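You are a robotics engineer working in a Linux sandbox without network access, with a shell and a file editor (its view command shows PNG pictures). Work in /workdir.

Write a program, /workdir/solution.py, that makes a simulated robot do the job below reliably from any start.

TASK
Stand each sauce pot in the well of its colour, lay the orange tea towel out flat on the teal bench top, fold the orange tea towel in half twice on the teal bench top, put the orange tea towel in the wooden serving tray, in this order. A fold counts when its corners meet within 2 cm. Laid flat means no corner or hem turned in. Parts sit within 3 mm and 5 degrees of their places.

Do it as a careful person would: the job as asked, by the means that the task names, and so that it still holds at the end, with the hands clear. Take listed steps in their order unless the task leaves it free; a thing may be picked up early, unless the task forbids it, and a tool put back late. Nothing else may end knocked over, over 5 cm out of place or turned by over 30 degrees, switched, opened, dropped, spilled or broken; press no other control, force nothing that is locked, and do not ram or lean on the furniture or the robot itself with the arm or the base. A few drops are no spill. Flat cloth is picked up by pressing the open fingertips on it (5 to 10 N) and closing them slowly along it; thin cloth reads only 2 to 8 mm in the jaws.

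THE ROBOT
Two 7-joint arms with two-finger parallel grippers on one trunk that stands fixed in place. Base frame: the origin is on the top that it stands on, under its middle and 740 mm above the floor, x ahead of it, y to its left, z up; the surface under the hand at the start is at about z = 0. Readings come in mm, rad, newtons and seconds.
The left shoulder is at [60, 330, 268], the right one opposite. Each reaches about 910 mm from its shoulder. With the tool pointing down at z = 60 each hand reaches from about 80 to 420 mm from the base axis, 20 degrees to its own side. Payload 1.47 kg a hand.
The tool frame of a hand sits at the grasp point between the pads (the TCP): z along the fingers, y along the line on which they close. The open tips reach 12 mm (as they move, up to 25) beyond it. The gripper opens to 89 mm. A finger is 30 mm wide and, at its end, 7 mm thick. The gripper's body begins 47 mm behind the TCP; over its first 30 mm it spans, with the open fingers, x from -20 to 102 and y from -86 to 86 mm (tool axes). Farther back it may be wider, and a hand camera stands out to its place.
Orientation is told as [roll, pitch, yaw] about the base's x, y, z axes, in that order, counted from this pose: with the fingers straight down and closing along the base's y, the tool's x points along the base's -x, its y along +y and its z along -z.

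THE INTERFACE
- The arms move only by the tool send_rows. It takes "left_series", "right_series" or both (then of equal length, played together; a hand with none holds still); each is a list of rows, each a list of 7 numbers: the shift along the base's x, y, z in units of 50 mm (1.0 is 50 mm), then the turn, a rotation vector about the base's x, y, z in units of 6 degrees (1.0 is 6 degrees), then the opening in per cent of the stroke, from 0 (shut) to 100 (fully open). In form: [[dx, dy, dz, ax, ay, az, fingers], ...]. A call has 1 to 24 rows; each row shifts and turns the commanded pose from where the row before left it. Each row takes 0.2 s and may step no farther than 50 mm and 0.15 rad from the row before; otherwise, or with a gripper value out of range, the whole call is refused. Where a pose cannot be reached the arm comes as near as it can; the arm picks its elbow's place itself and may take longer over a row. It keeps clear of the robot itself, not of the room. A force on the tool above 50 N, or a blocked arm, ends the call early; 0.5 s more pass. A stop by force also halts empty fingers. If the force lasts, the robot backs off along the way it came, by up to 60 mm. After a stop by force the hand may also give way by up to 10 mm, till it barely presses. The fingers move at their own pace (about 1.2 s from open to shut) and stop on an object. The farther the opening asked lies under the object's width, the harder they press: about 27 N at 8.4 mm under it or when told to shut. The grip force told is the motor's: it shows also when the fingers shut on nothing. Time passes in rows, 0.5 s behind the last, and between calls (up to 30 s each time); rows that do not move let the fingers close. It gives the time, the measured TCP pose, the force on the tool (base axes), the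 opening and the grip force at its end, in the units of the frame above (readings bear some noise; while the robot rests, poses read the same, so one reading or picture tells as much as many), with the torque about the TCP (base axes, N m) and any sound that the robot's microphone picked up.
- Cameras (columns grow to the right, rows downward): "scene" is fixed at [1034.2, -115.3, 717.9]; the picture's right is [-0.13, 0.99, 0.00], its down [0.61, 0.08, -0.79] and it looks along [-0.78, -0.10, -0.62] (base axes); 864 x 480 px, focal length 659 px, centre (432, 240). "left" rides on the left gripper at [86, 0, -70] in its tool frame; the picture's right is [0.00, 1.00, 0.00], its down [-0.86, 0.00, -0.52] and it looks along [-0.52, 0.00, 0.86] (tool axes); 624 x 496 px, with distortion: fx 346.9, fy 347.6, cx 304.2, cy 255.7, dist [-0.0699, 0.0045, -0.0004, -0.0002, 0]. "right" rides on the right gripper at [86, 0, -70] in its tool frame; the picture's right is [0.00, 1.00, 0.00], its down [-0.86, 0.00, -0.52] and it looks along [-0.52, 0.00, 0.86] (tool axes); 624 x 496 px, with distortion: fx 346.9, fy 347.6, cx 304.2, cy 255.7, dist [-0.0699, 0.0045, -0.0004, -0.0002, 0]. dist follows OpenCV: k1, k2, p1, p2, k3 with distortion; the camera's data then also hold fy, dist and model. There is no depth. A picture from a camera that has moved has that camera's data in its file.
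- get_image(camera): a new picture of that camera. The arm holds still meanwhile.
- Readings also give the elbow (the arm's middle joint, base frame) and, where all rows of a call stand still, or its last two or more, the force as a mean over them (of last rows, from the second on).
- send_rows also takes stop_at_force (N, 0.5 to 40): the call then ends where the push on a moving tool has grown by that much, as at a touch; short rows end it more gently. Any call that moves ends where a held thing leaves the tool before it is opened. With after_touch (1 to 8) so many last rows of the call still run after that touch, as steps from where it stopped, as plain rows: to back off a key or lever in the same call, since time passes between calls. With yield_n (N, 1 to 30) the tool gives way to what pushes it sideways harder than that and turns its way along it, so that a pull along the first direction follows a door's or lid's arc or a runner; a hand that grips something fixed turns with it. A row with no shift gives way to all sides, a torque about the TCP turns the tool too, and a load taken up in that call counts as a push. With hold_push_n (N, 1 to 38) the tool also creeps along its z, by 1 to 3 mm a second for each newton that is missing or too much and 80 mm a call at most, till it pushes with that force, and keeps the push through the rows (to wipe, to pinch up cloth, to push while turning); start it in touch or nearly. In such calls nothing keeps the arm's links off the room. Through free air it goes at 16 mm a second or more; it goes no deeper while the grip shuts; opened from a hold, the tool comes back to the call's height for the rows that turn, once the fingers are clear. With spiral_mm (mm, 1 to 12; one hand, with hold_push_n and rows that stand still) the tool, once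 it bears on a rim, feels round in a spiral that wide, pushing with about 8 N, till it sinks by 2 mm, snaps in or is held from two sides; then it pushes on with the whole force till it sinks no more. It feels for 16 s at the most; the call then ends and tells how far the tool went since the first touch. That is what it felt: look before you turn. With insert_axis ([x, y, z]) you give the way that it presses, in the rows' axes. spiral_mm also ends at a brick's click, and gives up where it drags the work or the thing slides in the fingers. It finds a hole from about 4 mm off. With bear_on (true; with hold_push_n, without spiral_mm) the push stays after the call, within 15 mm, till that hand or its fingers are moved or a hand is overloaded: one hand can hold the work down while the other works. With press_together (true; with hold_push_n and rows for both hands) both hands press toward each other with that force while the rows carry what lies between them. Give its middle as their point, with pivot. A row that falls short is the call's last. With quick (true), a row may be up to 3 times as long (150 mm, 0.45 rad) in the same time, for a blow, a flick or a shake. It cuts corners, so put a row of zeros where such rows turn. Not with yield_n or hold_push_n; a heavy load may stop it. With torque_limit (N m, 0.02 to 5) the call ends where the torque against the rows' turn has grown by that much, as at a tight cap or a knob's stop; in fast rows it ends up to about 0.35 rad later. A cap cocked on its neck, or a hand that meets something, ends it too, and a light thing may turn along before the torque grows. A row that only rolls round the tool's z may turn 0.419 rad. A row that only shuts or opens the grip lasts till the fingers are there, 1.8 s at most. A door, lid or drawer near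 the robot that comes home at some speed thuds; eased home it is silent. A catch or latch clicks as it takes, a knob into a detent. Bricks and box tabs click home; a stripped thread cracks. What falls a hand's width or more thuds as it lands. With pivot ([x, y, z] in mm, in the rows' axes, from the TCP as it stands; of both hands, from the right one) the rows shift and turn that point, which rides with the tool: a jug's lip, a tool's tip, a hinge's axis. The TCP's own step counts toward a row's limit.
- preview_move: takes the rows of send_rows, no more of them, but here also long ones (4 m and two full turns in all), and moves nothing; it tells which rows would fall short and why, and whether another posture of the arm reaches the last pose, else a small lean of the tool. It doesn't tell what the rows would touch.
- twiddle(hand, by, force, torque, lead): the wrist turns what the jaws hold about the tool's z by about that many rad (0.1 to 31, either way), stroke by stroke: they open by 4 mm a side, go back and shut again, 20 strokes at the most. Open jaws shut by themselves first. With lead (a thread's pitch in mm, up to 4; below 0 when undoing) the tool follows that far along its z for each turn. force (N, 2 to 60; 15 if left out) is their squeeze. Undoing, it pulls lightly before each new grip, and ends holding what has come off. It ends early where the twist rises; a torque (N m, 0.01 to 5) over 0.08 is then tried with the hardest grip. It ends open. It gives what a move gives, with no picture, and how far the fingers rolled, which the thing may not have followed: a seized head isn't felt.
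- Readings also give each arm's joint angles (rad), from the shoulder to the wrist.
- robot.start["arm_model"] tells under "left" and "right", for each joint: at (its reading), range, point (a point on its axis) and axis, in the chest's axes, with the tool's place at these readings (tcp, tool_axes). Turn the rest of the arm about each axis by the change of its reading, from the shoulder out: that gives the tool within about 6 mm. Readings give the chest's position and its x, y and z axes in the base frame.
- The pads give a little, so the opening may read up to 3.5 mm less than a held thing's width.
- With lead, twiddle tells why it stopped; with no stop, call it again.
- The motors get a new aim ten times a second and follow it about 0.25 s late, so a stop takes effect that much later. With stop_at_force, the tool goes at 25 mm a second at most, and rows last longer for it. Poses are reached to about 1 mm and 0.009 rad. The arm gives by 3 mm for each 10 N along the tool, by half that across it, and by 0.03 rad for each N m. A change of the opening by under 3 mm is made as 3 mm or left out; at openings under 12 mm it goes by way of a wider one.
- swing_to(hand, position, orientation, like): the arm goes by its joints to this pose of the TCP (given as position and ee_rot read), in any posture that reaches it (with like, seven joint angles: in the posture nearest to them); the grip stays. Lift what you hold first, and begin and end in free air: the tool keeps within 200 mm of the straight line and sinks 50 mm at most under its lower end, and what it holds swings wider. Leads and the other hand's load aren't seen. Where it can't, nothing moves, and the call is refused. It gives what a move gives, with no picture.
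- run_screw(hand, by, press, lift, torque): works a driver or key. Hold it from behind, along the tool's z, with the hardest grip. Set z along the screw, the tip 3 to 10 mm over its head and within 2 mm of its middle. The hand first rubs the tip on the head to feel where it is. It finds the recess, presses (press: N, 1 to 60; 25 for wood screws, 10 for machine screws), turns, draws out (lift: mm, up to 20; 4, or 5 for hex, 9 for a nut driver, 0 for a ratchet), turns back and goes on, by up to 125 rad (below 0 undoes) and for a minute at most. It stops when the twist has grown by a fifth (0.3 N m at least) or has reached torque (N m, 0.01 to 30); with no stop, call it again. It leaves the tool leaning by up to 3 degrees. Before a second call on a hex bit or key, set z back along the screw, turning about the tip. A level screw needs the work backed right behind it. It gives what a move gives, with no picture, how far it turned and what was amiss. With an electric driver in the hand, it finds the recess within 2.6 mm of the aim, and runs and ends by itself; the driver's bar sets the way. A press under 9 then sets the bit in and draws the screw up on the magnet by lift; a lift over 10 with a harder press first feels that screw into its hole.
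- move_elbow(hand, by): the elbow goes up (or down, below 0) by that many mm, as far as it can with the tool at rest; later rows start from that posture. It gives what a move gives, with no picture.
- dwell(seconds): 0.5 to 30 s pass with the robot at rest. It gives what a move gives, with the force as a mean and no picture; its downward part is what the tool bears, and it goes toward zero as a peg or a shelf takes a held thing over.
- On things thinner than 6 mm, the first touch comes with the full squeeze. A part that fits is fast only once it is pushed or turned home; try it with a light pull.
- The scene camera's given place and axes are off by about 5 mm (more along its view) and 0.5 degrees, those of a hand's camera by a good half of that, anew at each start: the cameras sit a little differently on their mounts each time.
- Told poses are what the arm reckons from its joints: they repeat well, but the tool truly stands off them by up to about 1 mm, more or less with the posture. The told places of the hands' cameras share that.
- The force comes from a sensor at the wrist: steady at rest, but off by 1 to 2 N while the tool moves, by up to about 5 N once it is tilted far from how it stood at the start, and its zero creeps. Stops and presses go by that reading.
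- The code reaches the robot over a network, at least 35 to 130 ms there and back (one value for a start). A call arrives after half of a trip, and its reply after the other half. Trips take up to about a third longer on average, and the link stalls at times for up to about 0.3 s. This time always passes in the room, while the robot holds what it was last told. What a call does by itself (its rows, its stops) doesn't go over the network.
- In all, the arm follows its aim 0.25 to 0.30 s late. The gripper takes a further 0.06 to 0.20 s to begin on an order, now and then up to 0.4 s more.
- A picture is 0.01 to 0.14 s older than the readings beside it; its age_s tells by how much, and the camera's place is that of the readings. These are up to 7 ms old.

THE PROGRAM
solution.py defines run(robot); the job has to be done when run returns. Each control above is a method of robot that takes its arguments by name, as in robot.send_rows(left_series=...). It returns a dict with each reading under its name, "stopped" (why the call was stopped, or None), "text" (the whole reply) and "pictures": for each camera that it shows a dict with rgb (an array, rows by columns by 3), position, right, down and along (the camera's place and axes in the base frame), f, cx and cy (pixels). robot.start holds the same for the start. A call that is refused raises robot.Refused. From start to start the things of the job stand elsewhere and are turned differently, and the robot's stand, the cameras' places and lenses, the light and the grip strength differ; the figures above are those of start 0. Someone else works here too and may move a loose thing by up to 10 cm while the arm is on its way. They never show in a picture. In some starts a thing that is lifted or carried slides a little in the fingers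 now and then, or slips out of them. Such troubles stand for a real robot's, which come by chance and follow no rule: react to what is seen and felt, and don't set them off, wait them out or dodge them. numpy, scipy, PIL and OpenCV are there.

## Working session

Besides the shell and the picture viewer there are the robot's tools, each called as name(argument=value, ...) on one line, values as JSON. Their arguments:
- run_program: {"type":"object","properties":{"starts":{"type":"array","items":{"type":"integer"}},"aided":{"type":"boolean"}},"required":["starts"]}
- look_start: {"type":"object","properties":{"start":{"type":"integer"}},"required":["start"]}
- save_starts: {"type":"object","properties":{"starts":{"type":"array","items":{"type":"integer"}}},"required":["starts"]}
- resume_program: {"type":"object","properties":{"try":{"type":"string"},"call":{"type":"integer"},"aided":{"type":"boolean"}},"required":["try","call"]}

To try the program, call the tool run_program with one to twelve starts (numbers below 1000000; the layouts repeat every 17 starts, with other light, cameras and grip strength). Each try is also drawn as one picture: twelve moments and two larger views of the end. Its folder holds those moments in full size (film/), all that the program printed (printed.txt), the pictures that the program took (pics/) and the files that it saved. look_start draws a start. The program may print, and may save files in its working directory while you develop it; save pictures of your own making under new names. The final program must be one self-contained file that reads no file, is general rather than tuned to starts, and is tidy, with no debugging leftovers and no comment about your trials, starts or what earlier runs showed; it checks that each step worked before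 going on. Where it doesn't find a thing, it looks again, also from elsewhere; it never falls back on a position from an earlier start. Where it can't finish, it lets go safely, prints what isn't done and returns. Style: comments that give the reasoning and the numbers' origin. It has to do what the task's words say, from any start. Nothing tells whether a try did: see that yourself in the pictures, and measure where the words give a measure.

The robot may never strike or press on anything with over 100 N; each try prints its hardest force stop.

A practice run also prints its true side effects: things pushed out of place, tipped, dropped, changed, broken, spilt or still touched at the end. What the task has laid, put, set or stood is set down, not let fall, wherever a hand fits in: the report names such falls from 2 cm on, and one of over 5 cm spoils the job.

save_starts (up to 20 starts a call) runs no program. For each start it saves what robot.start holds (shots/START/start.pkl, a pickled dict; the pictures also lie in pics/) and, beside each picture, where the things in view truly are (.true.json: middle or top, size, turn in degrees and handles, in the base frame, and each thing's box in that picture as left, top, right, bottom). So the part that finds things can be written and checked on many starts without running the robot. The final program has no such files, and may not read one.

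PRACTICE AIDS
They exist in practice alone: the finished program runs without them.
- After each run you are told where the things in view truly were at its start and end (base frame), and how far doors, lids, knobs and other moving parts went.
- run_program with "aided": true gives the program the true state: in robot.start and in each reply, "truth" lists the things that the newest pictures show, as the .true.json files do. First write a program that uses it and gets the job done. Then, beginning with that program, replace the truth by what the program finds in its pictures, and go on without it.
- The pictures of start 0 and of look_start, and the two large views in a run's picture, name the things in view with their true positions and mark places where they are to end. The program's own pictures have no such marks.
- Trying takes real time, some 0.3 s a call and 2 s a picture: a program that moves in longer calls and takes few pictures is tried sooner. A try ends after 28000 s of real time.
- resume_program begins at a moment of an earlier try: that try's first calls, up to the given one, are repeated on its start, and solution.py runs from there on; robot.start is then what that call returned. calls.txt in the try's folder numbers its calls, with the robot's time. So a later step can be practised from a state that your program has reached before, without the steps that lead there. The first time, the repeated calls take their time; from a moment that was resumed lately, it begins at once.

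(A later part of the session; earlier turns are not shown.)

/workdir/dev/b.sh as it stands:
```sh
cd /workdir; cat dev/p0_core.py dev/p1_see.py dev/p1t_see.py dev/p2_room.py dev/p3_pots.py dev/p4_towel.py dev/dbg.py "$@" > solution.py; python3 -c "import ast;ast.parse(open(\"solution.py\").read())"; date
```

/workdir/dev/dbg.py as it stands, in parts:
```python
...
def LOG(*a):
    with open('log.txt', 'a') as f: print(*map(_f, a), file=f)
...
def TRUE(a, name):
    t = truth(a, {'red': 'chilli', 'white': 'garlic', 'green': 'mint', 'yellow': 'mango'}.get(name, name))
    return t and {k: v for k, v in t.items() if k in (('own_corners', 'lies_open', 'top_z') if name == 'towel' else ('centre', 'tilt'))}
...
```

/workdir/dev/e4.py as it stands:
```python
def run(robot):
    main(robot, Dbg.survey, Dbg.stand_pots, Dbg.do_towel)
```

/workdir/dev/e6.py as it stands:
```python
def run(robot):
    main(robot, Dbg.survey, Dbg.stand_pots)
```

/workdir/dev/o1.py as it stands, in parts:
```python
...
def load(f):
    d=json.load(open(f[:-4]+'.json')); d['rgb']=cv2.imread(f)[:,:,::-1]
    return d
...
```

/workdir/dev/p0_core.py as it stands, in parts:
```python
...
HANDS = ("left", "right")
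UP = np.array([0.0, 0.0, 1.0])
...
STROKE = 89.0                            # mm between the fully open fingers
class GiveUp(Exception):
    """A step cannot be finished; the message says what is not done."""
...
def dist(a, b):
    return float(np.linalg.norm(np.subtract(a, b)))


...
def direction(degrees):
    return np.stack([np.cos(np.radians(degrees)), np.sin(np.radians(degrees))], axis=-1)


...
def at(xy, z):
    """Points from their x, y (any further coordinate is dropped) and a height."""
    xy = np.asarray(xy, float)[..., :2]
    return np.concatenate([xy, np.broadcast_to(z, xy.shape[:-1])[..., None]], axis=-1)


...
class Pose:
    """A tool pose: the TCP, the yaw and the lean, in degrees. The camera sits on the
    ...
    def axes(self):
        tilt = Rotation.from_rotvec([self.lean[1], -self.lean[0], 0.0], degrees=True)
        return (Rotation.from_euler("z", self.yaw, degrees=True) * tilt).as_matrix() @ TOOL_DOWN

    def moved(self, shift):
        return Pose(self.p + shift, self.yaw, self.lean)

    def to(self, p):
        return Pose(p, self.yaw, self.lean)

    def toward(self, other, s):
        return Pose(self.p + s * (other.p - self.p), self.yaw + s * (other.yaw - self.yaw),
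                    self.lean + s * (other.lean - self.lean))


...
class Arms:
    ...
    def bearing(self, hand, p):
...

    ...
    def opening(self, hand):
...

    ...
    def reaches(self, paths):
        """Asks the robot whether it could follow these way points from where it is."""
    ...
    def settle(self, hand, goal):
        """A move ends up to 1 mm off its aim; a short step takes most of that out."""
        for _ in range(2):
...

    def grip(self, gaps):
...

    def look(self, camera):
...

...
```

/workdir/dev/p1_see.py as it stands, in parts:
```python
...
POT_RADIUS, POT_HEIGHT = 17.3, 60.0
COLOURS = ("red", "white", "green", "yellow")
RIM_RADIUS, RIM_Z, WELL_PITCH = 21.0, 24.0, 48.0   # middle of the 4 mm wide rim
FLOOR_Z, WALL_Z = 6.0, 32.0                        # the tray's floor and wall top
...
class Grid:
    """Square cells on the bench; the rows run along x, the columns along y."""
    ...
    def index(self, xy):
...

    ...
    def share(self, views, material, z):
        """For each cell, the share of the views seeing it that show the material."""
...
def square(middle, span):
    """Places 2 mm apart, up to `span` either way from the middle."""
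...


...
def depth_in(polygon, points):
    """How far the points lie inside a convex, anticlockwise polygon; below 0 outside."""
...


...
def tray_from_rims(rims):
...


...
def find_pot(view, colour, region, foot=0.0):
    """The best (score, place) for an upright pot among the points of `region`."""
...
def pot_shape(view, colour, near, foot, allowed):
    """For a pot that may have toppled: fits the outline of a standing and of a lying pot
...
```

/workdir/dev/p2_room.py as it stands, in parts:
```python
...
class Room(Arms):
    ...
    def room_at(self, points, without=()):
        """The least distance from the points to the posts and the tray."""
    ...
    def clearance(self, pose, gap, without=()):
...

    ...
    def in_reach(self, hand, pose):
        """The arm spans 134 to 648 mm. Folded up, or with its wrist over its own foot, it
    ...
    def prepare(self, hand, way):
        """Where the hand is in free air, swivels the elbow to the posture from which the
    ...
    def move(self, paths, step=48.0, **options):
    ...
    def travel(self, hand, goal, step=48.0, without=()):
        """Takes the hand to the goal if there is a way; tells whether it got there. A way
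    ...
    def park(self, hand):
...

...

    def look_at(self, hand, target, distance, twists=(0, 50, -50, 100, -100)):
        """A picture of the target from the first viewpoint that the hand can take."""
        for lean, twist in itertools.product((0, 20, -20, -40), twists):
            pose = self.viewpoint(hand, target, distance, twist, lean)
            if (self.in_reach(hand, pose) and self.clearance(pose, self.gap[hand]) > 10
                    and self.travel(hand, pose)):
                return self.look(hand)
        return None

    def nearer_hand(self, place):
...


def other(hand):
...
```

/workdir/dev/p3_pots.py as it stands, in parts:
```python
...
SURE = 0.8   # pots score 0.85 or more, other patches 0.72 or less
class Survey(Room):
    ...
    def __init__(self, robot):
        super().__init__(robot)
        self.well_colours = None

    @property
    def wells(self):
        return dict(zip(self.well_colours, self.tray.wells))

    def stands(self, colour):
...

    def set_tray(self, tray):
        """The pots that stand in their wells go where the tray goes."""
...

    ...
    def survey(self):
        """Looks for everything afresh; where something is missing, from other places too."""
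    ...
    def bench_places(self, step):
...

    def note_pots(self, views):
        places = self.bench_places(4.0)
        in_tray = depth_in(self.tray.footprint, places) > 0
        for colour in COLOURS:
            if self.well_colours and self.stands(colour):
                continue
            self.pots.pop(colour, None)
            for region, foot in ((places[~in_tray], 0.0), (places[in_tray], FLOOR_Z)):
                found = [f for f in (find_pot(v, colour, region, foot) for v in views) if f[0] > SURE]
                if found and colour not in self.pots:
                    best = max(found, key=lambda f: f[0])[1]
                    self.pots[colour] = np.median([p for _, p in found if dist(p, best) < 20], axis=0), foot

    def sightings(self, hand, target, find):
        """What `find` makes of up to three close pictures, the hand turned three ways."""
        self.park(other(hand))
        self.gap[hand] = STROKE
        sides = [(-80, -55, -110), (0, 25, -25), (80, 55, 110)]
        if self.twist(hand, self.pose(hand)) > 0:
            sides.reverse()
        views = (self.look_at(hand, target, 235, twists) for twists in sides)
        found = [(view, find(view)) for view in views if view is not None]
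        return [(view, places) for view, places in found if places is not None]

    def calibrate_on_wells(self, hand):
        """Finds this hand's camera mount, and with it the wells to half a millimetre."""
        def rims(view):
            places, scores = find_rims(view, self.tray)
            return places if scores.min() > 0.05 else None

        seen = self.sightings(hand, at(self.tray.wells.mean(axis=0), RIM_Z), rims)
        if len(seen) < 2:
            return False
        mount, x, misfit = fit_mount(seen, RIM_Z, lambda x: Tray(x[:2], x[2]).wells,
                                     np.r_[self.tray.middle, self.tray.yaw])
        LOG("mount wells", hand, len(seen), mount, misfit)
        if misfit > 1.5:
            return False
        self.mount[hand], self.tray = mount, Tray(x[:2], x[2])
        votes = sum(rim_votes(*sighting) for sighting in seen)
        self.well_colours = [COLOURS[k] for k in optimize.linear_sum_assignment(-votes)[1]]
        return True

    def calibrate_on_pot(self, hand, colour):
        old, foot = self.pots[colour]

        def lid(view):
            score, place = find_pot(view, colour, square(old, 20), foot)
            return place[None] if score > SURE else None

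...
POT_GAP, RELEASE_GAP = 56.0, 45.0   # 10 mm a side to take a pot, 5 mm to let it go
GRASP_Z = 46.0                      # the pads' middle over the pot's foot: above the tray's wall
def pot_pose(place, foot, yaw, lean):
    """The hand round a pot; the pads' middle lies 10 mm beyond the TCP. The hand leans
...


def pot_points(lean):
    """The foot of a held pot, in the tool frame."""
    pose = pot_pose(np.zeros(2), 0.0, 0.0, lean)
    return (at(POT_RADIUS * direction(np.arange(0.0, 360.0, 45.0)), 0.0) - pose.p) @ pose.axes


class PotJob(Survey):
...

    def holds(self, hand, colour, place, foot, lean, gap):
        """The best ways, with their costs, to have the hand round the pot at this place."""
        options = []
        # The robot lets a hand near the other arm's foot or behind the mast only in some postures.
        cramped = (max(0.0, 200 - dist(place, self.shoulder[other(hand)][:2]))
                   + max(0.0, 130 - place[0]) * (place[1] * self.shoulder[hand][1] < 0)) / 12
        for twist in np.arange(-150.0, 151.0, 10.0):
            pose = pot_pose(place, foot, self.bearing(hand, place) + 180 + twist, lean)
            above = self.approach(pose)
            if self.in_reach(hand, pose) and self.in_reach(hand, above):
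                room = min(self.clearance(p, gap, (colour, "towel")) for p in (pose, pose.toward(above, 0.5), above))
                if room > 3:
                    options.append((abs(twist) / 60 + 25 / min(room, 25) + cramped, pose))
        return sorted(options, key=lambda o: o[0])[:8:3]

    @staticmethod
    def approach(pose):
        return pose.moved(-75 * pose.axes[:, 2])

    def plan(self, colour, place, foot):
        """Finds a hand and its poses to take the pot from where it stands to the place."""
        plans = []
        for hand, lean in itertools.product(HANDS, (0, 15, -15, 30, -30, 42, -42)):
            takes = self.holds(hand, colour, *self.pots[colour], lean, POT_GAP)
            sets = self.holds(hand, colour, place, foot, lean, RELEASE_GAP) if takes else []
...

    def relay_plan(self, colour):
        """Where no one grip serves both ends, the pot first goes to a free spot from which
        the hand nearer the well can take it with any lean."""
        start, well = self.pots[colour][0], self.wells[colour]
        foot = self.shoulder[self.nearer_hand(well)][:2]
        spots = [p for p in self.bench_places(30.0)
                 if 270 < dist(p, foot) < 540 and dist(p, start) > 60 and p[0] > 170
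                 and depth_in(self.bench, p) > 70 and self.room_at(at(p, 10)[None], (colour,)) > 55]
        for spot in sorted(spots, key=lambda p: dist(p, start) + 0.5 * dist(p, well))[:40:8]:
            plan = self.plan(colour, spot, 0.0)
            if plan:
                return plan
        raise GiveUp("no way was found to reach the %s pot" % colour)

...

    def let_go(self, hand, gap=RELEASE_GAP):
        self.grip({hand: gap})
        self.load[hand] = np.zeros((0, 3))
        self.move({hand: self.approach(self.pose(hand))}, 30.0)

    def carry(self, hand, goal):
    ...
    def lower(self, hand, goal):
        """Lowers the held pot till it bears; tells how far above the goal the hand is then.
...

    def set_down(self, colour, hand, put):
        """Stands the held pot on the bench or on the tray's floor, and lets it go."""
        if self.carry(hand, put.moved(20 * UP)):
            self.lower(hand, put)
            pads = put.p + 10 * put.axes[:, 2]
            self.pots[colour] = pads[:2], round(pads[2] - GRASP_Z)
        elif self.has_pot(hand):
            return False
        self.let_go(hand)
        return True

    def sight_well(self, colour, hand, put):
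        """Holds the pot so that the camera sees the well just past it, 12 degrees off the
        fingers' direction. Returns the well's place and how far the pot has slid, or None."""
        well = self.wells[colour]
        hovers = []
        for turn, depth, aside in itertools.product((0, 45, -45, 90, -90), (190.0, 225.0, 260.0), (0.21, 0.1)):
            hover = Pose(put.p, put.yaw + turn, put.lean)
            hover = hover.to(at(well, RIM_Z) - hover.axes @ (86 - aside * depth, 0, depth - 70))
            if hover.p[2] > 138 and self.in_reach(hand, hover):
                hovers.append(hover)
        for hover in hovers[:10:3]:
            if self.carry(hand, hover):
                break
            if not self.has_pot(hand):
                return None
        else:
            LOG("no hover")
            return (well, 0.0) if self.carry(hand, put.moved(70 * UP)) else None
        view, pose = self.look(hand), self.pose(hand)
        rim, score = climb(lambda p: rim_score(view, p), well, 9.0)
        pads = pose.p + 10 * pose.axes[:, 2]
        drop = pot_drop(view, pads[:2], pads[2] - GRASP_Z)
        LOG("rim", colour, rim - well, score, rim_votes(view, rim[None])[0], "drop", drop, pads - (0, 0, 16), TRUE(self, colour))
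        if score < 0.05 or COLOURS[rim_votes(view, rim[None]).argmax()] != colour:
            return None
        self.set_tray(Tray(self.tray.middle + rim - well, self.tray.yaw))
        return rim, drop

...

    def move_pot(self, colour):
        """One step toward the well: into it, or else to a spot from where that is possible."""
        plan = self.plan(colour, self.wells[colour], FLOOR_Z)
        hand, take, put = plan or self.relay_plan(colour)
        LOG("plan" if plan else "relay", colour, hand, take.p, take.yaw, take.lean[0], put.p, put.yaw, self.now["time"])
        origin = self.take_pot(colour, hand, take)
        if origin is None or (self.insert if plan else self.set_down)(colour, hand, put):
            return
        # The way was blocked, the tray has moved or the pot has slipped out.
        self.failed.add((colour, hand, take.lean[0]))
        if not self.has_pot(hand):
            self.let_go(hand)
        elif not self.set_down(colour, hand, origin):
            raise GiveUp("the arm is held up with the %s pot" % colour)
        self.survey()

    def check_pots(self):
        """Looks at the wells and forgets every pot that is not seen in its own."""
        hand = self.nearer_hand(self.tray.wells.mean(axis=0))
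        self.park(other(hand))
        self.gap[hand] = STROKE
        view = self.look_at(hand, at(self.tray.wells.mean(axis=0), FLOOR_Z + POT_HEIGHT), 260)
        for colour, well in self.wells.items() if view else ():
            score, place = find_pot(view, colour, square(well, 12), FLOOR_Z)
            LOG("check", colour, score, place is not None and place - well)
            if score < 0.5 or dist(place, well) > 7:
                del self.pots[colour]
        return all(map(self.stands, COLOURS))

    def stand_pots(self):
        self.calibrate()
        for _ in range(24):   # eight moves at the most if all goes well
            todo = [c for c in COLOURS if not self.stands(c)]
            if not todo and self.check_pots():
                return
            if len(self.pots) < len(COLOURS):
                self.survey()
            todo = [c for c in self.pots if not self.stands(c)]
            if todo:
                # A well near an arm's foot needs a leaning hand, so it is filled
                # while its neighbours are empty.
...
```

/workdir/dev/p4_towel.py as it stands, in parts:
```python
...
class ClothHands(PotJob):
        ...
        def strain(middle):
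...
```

```bash
cd /workdir; python3 - <<'E'
p='dev/p2_room.py'; s=open(p).read()
s=s.replace('''    def look_at(self, hand, target, distance, twists=(0, 50, -50, 100, -100)):
        """A picture of the target from the first viewpoint that the hand can take."""
        for lean, twist in itertools.product((0, 20, -20, -40), twists):
''','''    def look_at(self, hand, target, distance, twists=(0, 50, -50, 100, -100), leans=(0, 20, -20, -40)):
        """A picture of the target from the first viewpoint that the hand can take."""
        self.park(other(hand))
        self.gap[hand] = STROKE
        for lean, twist in itertools.product(leans, twists):
''')
open(p,'w').write(s)

p='dev/p3_pots.py'; s=open(p).read()
s=s.replace('''        self.well_colours = None

''','''        self.well_colours = None
        self.doubted = set()   # the colours of pots that may have toppled

''',1)
s=s.replace('''                    self.pots[colour] = np.median([p for _, p in found if dist(p, best) < 20], axis=0), foot

''','''                    self.pots[colour] = np.median([p for _, p in found if dist(p, best) < 20], axis=0), foot
            if self.well_colours and colour not in self.pots:
                grid = Grid(self.bench.min(axis=0), self.bench.max(axis=0), 4.0)
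                patch = ndimage.uniform_filter(grid.share(views, colour, POT_RADIUS) * self.only_pot(colour, grid.xy), 7)
                if patch.max() > 0.25:
                    self.note_pot(colour, grid.place(np.unravel_index(patch.argmax(), patch.shape)))
                    self.doubted.add(colour)

    def note_pot(self, colour, place):
        self.pots[colour] = place, FLOOR_Z * (depth_in(self.tray.footprint, place) > 0)

    def only_pot(self, colour, places):
        """Where this colour can only be its pot's: off its well, the other pots' labels and
        the robot's white feet."""
        posts = self.posts((colour, "towel"))
        posts = np.r_[posts[posts[:, 3] == 0, :3], [(*self.wells[colour], RIM_RADIUS + 2)]]
        aside = np.linalg.norm(places[..., None, :] - posts[:, :2], axis=-1) - posts[:, 2]
        return (aside.min(axis=-1) > 4) & (depth_in(self.bench, places) > 0)

    def shape_in(self, view, colour):
        return view and pot_shape(view, colour, *self.pots[colour], lambda places: self.only_pot(colour, places))

    def inspect(self, colour):
        """Looks straight down on a pot till two looks agree, since it may still be rolling.
        Returns the direction of its lid if it lies, else None."""
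        for hand in sorted(HANDS, key=lambda h: abs(dist(self.pots[colour][0], self.shoulder[h][:2]) - 330)):
            for _ in range(4):
                old = self.pots[colour][0]
                shape = self.shape_in(self.look_at(hand, at(old, POT_RADIUS), 220, leans=(-18, 0, -40, 20)), colour)
                LOG("inspect", colour, hand, old, shape, TRUE(self, colour), self.now["time"])
                if not shape:
                    break
                self.note_pot(colour, shape[0])
                if dist(shape[0], old) < 3:
                    return shape[1]
        return None

''',1)
s=s.replace('''        self.park(other(hand))
        self.gap[hand] = STROKE
        sides =''','''        sides =''')
s=s.replace('''def pot_points(lean):''','''def lying_pose(place, foot, lid, turn, lean):
    """The hand round a lying pot, turned so far from its lid's direction: across it at the
    same spot as on a standing one, or over its ends. With the pads' middle 23 mm up,
    the tips' corners stay 3 mm off the bench."""
    pose = Pose(np.zeros(3), lid + turn, (lean, 0))
    along = 0.0 if turn % 180 else GRASP_Z - POT_HEIGHT / 2
    return pose.to(at(place + along * direction(lid), foot + 23) - 10 * pose.axes[:, 2])


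def pot_points(lean):''')

# the job
old=s[s.index('    def holds(self'):s.index('    @staticmethod\n    def approach')]
new='''    def strain(self, hand, colour, pose, gap):
        """The cost of having the hand round the pot in this pose; infinite if it cannot be."""
        above = self.approach(pose)
        if not (self.in_reach(hand, pose) and self.in_reach(hand, above)):
            return np.inf
        room = min(self.clearance(p, gap, (colour, "towel")) for p in (pose, pose.toward(above, 0.5), above))
        # The robot lets a hand near the other arm's foot or behind the mast only in some postures.
        cramped = (max(0.0, 200 - dist(pose.p[:2], self.shoulder[other(hand)][:2]))
                   + max(0.0, 130 - pose.p[0]) * (pose.p[1] * self.shoulder[hand][1] < 0)) / 12
        return abs(self.twist(hand, pose)) / 60 + 25 / min(room, 25) + cramped if room > 3 else np.inf

    def holds(self, hand, colour, place, foot, lean, gap):
        """The best ways, with their costs, to have the hand round the pot standing at this place."""
        poses = [pot_pose(place, foot, self.bearing(hand, place) + 180 + twist, lean) for twist in range(-150, 151, 10)]
        options = sorted(((self.strain(hand, colour, pose, gap), pose) for pose in poses), key=lambda o: o[0])
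        return [option for option in options[:8:3] if option[0] < np.inf]

'''
s=s.replace(old,new)
old=s[s.index('    def relay_plan(self'):s.index('    def let_go(self')]
new='''    def free_spots(self, colour, hand):
        """Some spots for a pot, on its way to its well, where this hand has room all round."""
        start, well = self.pots[colour][0], self.wells[colour]
        spots = [p for p in self.bench_places(30.0)
                 if 270 < dist(p, self.shoulder[hand][:2]) < 540 and dist(p, start) > 60 and p[0] > 170
                 and depth_in(self.bench, p) > 70 and self.room_at(at(p, 10)[None], (colour,)) > 55]
        return sorted(spots, key=lambda p: dist(p, start) + 0.5 * dist(p, well))[:80:8]

    def relay_plan(self, colour):
        """Where no one grip serves both ends, the pot first goes to a free spot from which
        the hand nearer the well can take it with any lean."""
        for spot in self.free_spots(colour, self.nearer_hand(self.wells[colour])):
            plan = self.plan(colour, spot, 0.0)
            if plan:
                return plan
        raise GiveUp("no way was found to reach the %s pot" % colour)

    def raising_plan(self, colour, lid):
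        """A lying pot is taken with the fingers leaning toward its foot, and a quarter turn
        about the line on which they close stands it up. The camera allows 42 degrees of
        lean its way and the box on the hand's back 65. Where there is no room for such a
        grip, the pot is first laid on a free spot, its lid toward the shoulder."""
        raising = [(0, -50, 40), (180, 25, -65), (180, 34, -56)]
        shifting = [(turn, lean, None) for lean in (0, -15, 15, -30, 30) for turn in (0, 180, 90, 270)]
        for (turn, lean, raised), hand in itertools.product(raising + shifting, sorted(HANDS, key=self.doubts(colour))):
            take, gap = lying_pose(*self.pots[colour], lid, turn, lean), 80.0 if turn % 180 else POT_GAP
            if (colour, hand, lean) in self.failed or self.strain(hand, colour, take, gap) > 12:
                continue
            for spot in self.free_spots(colour, hand):
                if raised:
                    puts = self.holds(hand, colour, spot, 0.0, raised, RELEASE_GAP)
                else:
                    poses = [lying_pose(spot, 0.0, self.bearing(hand, spot) + 180 + k, turn, lean) for k in (0, 45, -45)]
                    puts = [(self.strain(hand, colour, pose, gap), pose) for pose in poses]
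                for cost, put in puts:
                    if cost < 4 and self.clearance(put, gap) > 10:
                        return hand, take, put, gap
        raise GiveUp("no way was found to stand the %s pot up" % colour)

    def doubts(self, colour):
        return lambda hand: dist(self.pots[colour][0], self.shoulder[hand][:2])

    def has_pot(self, hand):
        """Gripped across or by its ends; the pads give a little."""
        return self.gap[hand] == 0 and min(abs(self.opening(hand) + 1 - w) for w in (2 * POT_RADIUS, POT_HEIGHT)) < 4.5

    def fail(self, colour, hand, pose):
        self.failed.add((colour, hand, pose.lean[0]))
        self.doubted.add(colour)

    def hover(self, colour, hand, take, gap):
        """Takes the open hand to just before the pot. Returns a picture from there, since
        the pot may have been moved meanwhile, or None."""
        self.park(other(hand))
        self.gap[hand] = gap
        if self.travel(hand, self.approach(take)):
            return self.look(hand)
        self.fail(colour, hand, take)
        self.park(hand)
        return None

    def grasp(self, colour, hand, take, **options):
        """Grips the pot from there and lifts it a little; tells whether the hand has it."""
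        gap, way = self.gap[hand], [take.moved(-45 * take.axes[:, 2]), take]
        del self.pots[colour]
        self.prepare(hand, way + [take.moved(75 * UP)])
        if self.reaches({hand: way}) and not self.move({hand: way}, 25.0, **options):
            self.settle(hand, take)
            self.grip({hand: 0.0})
            if self.has_pot(hand):
                self.move({hand: take.moved(25 * UP)}, 25.0)
                return True
        self.fail(colour, hand, take)
        self.let_go(hand, gap)
        return False

    def take_pot(self, colour, hand, take):
        """Returns the pose in which the standing pot was gripped, or None."""
        view = self.hover(colour, hand, take, POT_GAP)
        if view is None:
            return None
        old, foot = self.pots[colour]
        # Before an arm's white foot, only the sides of the white pot stand out.
        for span, enough in ((130, SURE), (8, 0.25)):
            score, place = find_pot(view, colour, square(old, span), foot)
            LOG("take", colour, hand, score, place, old, TRUE(self, colour))
            if score > enough:
                break
        else:
            self.fail(colour, hand, take)
            del self.pots[colour]
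            return None
        self.pots[colour] = place, foot
        take = pot_pose(place, foot, take.yaw, take.lean[0])
        if dist(place, old) > 15:
            self.doubted.add(colour)
        elif self.grasp(colour, hand, take):
            self.load[hand] = pot_points(take.lean[0])
            return take
        return None

    def raise_pot(self, colour, lid):
        hand, take, put, gap = self.raising_plan(colour, lid)
        LOG("raise", colour, hand, take.p, take.yaw, take.lean[0], put.p, put.yaw, put.lean[0], gap, self.now["time"])
        view = self.hover(colour, hand, take, gap)
        shape = self.shape_in(view, colour)
        if view is None or shape and dist(shape[0], self.pots[colour][0]) > 8:
            return
        if self.grasp(colour, hand, take, stop_at_force=15.0):
            self.move({hand: take.moved(70 * UP)}, 25.0)
            self.load[hand] = pot_points(put.lean[0]) if put.lean[0] != take.lean[0] else self.load[hand]
            if not self.set_down(colour, hand, put, gap):
                self.give_back(colour, hand, take, gap)

'''
s=s.replace(old,new)
old=s[s.index('    def set_down(self'):s.index('    def sight_well(self')]
new='''    def set_down(self, colour, hand, put, gap=RELEASE_GAP):
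        """Sets the held pot on the bench or on the tray's floor and lets it go; tells
        whether it got there."""
        if not self.carry(hand, put.moved(20 * UP)):
            return False
        self.lower(hand, put)
        self.note_pot(colour, (put.p + 10 * put.axes[:, 2])[:2])
        self.let_go(hand, gap)
        return True

    def give_back(self, colour, hand, origin, gap=RELEASE_GAP):
        """After a carry that failed: the way was blocked, the tray has moved or the pot has
        slipped out. If the hand still has it, it goes back to where it was taken."""
        self.fail(colour, hand, origin)
        if not (self.has_pot(hand) and self.set_down(colour, hand, origin, gap)):
            if self.has_pot(hand):
                raise GiveUp("the arm is held up with the %s pot" % colour)
            self.let_go(hand)
        self.survey()

'''
s=s.replace(old,new)
old=s[s.index('    def move_pot(self'):]
new='''    def move_pot(self, colour):
        """One step toward the well: upright, to a spot from where it can be reached, or into it."""
        lid = self.inspect(colour) if colour in self.doubted else None
        if lid is not None:
            self.raise_pot(colour, lid)
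            return
        plan = self.plan(colour, self.wells[colour], FLOOR_Z)
        hand, take, put = plan or self.relay_plan(colour)
        LOG("plan" if plan else "relay", colour, hand, take.p, take.yaw, take.lean[0], put.p, put.yaw, self.now["time"])
        origin = self.take_pot(colour, hand, take)
        if origin and not (self.insert if plan else self.set_down)(colour, hand, put):
            self.give_back(colour, hand, origin)

    def check_pots(self):
        """Whether the four lids show in a row at the wells' pitch, which also tells where the
        tray is now. If they do not, even after a survey, the strays are forgotten."""
        for again in (False, True):
            if again:
                self.survey()
            row_middle = self.tray.wells.mean(axis=0)
            view = self.look_at(self.nearer_hand(row_middle), at(row_middle, FLOOR_Z + POT_HEIGHT), 260 + 40 * again)
            found = {c: find_pot(view, c, square(well, 22), FLOOR_Z) for c, well in self.wells.items() if view}
            LOG("check", [(score, place is not None and place - self.wells[c]) for c, (score, place) in found.items()])
            places = {c: place for c, (score, place) in found.items() if score > 0.5}
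            if len(places) == len(COLOURS):
                tray = tray_from_rims(np.array(list(places.values())))
                if max(map(dist, tray.wells, places.values())) < 4:
                    self.set_tray(tray)
                    return True
        for colour, well in self.wells.items():
            if colour not in places or dist(places[colour], well) > 10:
                del self.pots[colour]
        return False

    def stand_pots(self):
        for _ in range(30):   # eight moves at the most if all goes well
            if all(map(self.stands, COLOURS)) and self.check_pots():
                return
            if len(self.pots) < len(COLOURS):
                self.survey()
            todo = [c for c in self.pots if not self.stands(c)]
            if todo:
                # A pot that may have toppled is in the others' way. A well near an arm's foot
                # needs a leaning hand, so it is filled while its neighbours are empty.
                self.move_pot(min(todo, key=lambda c: (c not in self.doubted, min(dist(self.wells[c], s[:2]) for s in self.shoulder.values()))))
            elif len(self.pots) < len(COLOURS):
                break
        raise GiveUp("not in their wells: " + ", ".join(c for c in COLOURS if not self.stands(c)))
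'''
s=s.replace(old,new)
s=s.replace('''sorted(HANDS, key=self.doubts(colour))):''','''hands):''').replace('''        for (turn, lean, raised), hand in itertools''','''        hands = sorted(HANDS, key=lambda h: dist(self.pots[colour][0], self.shoulder[h][:2]))
        for (turn, lean, raised), hand in itertools''').replace('''    def doubts(self, colour):
        return lambda hand: dist(self.pots[colour][0], self.shoulder[hand][:2])

''','')
open(p,'w').write(s)
E
sed -i 's/Dbg.survey, Dbg.stand_pots/Dbg.survey, Dbg.calibrate, Dbg.stand_pots/' dev/e4.py dev/e6.py; grep -n "def park" -A8 dev/p2_room.py | head -3; cat dev/mock.py | head -80
```

```text
198:    def park(self, hand):
199-        goal = self.rest_pose(hand)
200-        if self.off(hand, goal) > 15 and not self.travel(hand, goal):
"""Crude kinematic stand-in for the robot: only for catching programming errors."""
import sys, pickle, json, numpy as np, cv2, runpy, os
from scipy.spatial.transform import Rotation as Rot
G = runpy.run_path('/workdir/solution.py'); View=G['View']; at=G['at']; direction=G['direction']; rectangle=G['rectangle']
R0=np.diag([-1.,1,-1])
COL={'red':(195,85,77),'white':(238,238,228),'green':(108,160,95),'yellow':(220,183,80)}
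SAID=set()
def once(*a):
    if (a[0],a[1]//15) not in SAID: SAID.add((a[0],a[1]//15)); print(*a)
class Cloth:
    def __init__(s,c,k):
        s.n=(16,11); U=np.stack(np.meshgrid(np.linspace(-199,199,16),np.linspace(-134,134,11),indexing='ij'),-1).reshape(-1,2); s.U=U
        a=k*1.1; W=U@direction([a*57,a*57+90]); s.X=at(c+np.c_[50*np.sin(W[:,0]/70)+.1*W[:,1],90*np.sin(W[:,1]/90)+.1*W[:,0]],1.)
        if os.environ.get('FLAT'): s.X=at(np.array([355,-340.])+U[:,::-1]*(1.04,1),1.)
        s.D=np.linalg.norm(U[:,None]-U,axis=2); s.I,s.J=np.nonzero(np.triu(s.D<40,1)); s.L=s.D[s.I,s.J]; s.pin={}
    def step(s,tips):
        if not s.pin and s.X[:,2].max()<3: return
        X=s.X; N=len(X)
        for _ in range(8):
            X[:,2]=np.maximum(X[:,2]-12,1)
            for it in range(8):
                d=X[s.J]-X[s.I]; l=np.linalg.norm(d,axis=1)+1e-6; e=(l-s.L)/l; air=(X[s.I,2]>3)|(X[s.J,2]>3); c=(np.where(e>0,e,np.maximum(e,-1)*.5*air))[:,None]*d*.22
                w=np.where(X[:,2]>3,1,.5)
                for k in range(3): X[:,k]+=w*(np.bincount(s.I,c[:,k],N)-np.bincount(s.J,c[:,k],N))
                for h,(i,o) in s.pin.items():
                    d=X-tips[h]; l=np.linalg.norm(d,axis=1)+1e-6; X[:]=tips[h]+d*np.minimum(1,s.D[i]/l)[:,None]
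                for h,(i,o) in s.pin.items(): X[i]=tips[h]
                X[:,2]=np.maximum(X[:,2],1)
    def taut(s,tips):
        return len(s.pin)==2 and np.linalg.norm(tips['left']-tips['right'])>s.D[s.pin['left'][0],s.pin['right'][0]]
class Robot:
    class Refused(Exception): pass
    def __init__(s,k):
        s.start=pickle.load(open(f'/workdir/shots/{k}/start.pkl','rb')); s.t=0; s.calls=0
        T={x['name']:x for x in json.load(open(f'/workdir/shots/{k}/pics/000_scene.true.json'))['things']}
        s.p={h:np.array(s.start[h+'_position']) for h in('left','right')}; s.R={h:R0.copy() for h in s.p}; s.g={h:89. for h in s.p}
        s.pots={c:at(T[n+' sauce pot']['centre'],0) for c,n in zip(COL,('chilli','garlic','mint','mango'))}
        s.tray=G['Tray'](T['serving tray']['top'][:2],T['serving tray']['yaw']+90); s.held={}
        s.bench=rectangle(np.array(T.get('teal bench top',{'top':[180,50]})['top'][:2]),0,np.array([690,1290]))
        s.ch={h:G['Chain'](s.start['arm_model'][h],np.array(s.start['chest position'])) for h in s.p}; s.q={h:np.array(s.start[h+'_joint angles']) for h in s.p}; s.rear=0; s.swings=0
        s.cloth=Cloth(np.array(T['orange tea towel']['centre'][:2]),k)
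    def reply(s,stopped=None):
        r={'stopped':stopped,'text':'every row is in reach','time':s.t,'pictures':{},'truth':[{'name':'towel','own_corners':s.cloth.X[[0,10,165,175]].round().tolist()}]}; s.calls+=1
        for h in s.p:
            y=330 if h=='left' else -330
            tw=G['wrap'](G['Pose'].of(s.p[h],s.R[h]).yaw-G['heading'](s.p[h][:2]-[60,y])-180)
            r.update({h+'_position':s.p[h].round(1).tolist(),h+'_ee_rot':Rot.from_matrix(s.R[h]@R0).as_euler('xyz').tolist(),h+'_opening':s.g[h],h+'_contact_force':[0,0,0],h+'_mean force':[0,0,0],h+'_gripper_force':0,h+'_elbow':s.ch[h].state(s.q[h])[0][3].tolist(),h+'_joint angles':s.q[h].tolist()})
        return r
    def send_rows(s,left_series=None,right_series=None,**k):
        json.dumps([left_series,right_series,k])
        if left_series and right_series: assert len(left_series)==len(right_series)
        for n in range(len(left_series or right_series)):
            for h,rows in (('left',left_series),('right',right_series)):
                if rows is None: continue
                assert 1<=len(rows)<=24
                r=rows[n]
                q=3 if k.get('quick') else 1
                assert np.linalg.norm(r[:3])<=q and np.radians(6*np.linalg.norm(r[3:6]))<=.15*q and 0<=r[6]<=100,r
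                s.p[h]=s.p[h]+50*np.array(r[:3]); s.R[h]=Rot.from_rotvec(6*np.array(r[3:6]),degrees=True).as_matrix()@s.R[h]
                s.q[h]=s.ch[h].solve(s.q[h],s.p[h],s.R[h])[0]; P,A,t,_=s.ch[h].state(s.q[h]); s.rear=min(s.rear,G['elbow_rear'](P[3,0],A[3,0]))
                if np.linalg.norm(t-s.p[h])>8: once('ik',s.calls,h,s.p[h].round(),t.round())
                if (s.q[h]<s.ch[h].range[:,0]).any() or (s.q[h]>s.ch[h].range[:,1]).any(): once('limit',s.calls,h,np.degrees(s.q[h]).round())
                g=r[6]*.89
                if g>36: s.held.pop(h,None)
                elif h not in s.held:
                    for c,p in s.pots.items():
                        if np.linalg.norm(p+[0,0,56]-s.p[h])<15: s.held[h]=(c,s.R[h].T@(p-s.p[h]))
                tip=s.p[h]+25*s.R[h][:,2]
                if g>10: s.cloth.pin.pop(h,None)
                elif g<1 and s.g[h]>5 and h not in s.held:
                    d=np.linalg.norm(s.cloth.X-tip,axis=1)
                    if d.min()<28: s.cloth.pin[h]=(d.argmin(),0)
                s.g[h]=33. if h in s.held else max(g,(6. if os.environ.get('FLAT') else 3.)*(h in s.cloth.pin))
                if h in s.held: s.pots[s.held[h][0]]=s.p[h]+s.R[h]@s.held[h][1]
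            tips={h:s.p[h]+25*s.R[h][:,2] for h in s.p}; s.cloth.step(tips)
            if k.get('stop_at_force')==3 and s.cloth.taut(tips): return s.reply('as was asked')
            if np.linalg.norm(s.p['left']-s.p['right'])<170: once('hands close',s.calls,s.p)
        s.t+=.2*len(left_series or right_series)+.6
        return s.reply()
    def preview_move(s,left_series=None,right_series=None,**k):
```

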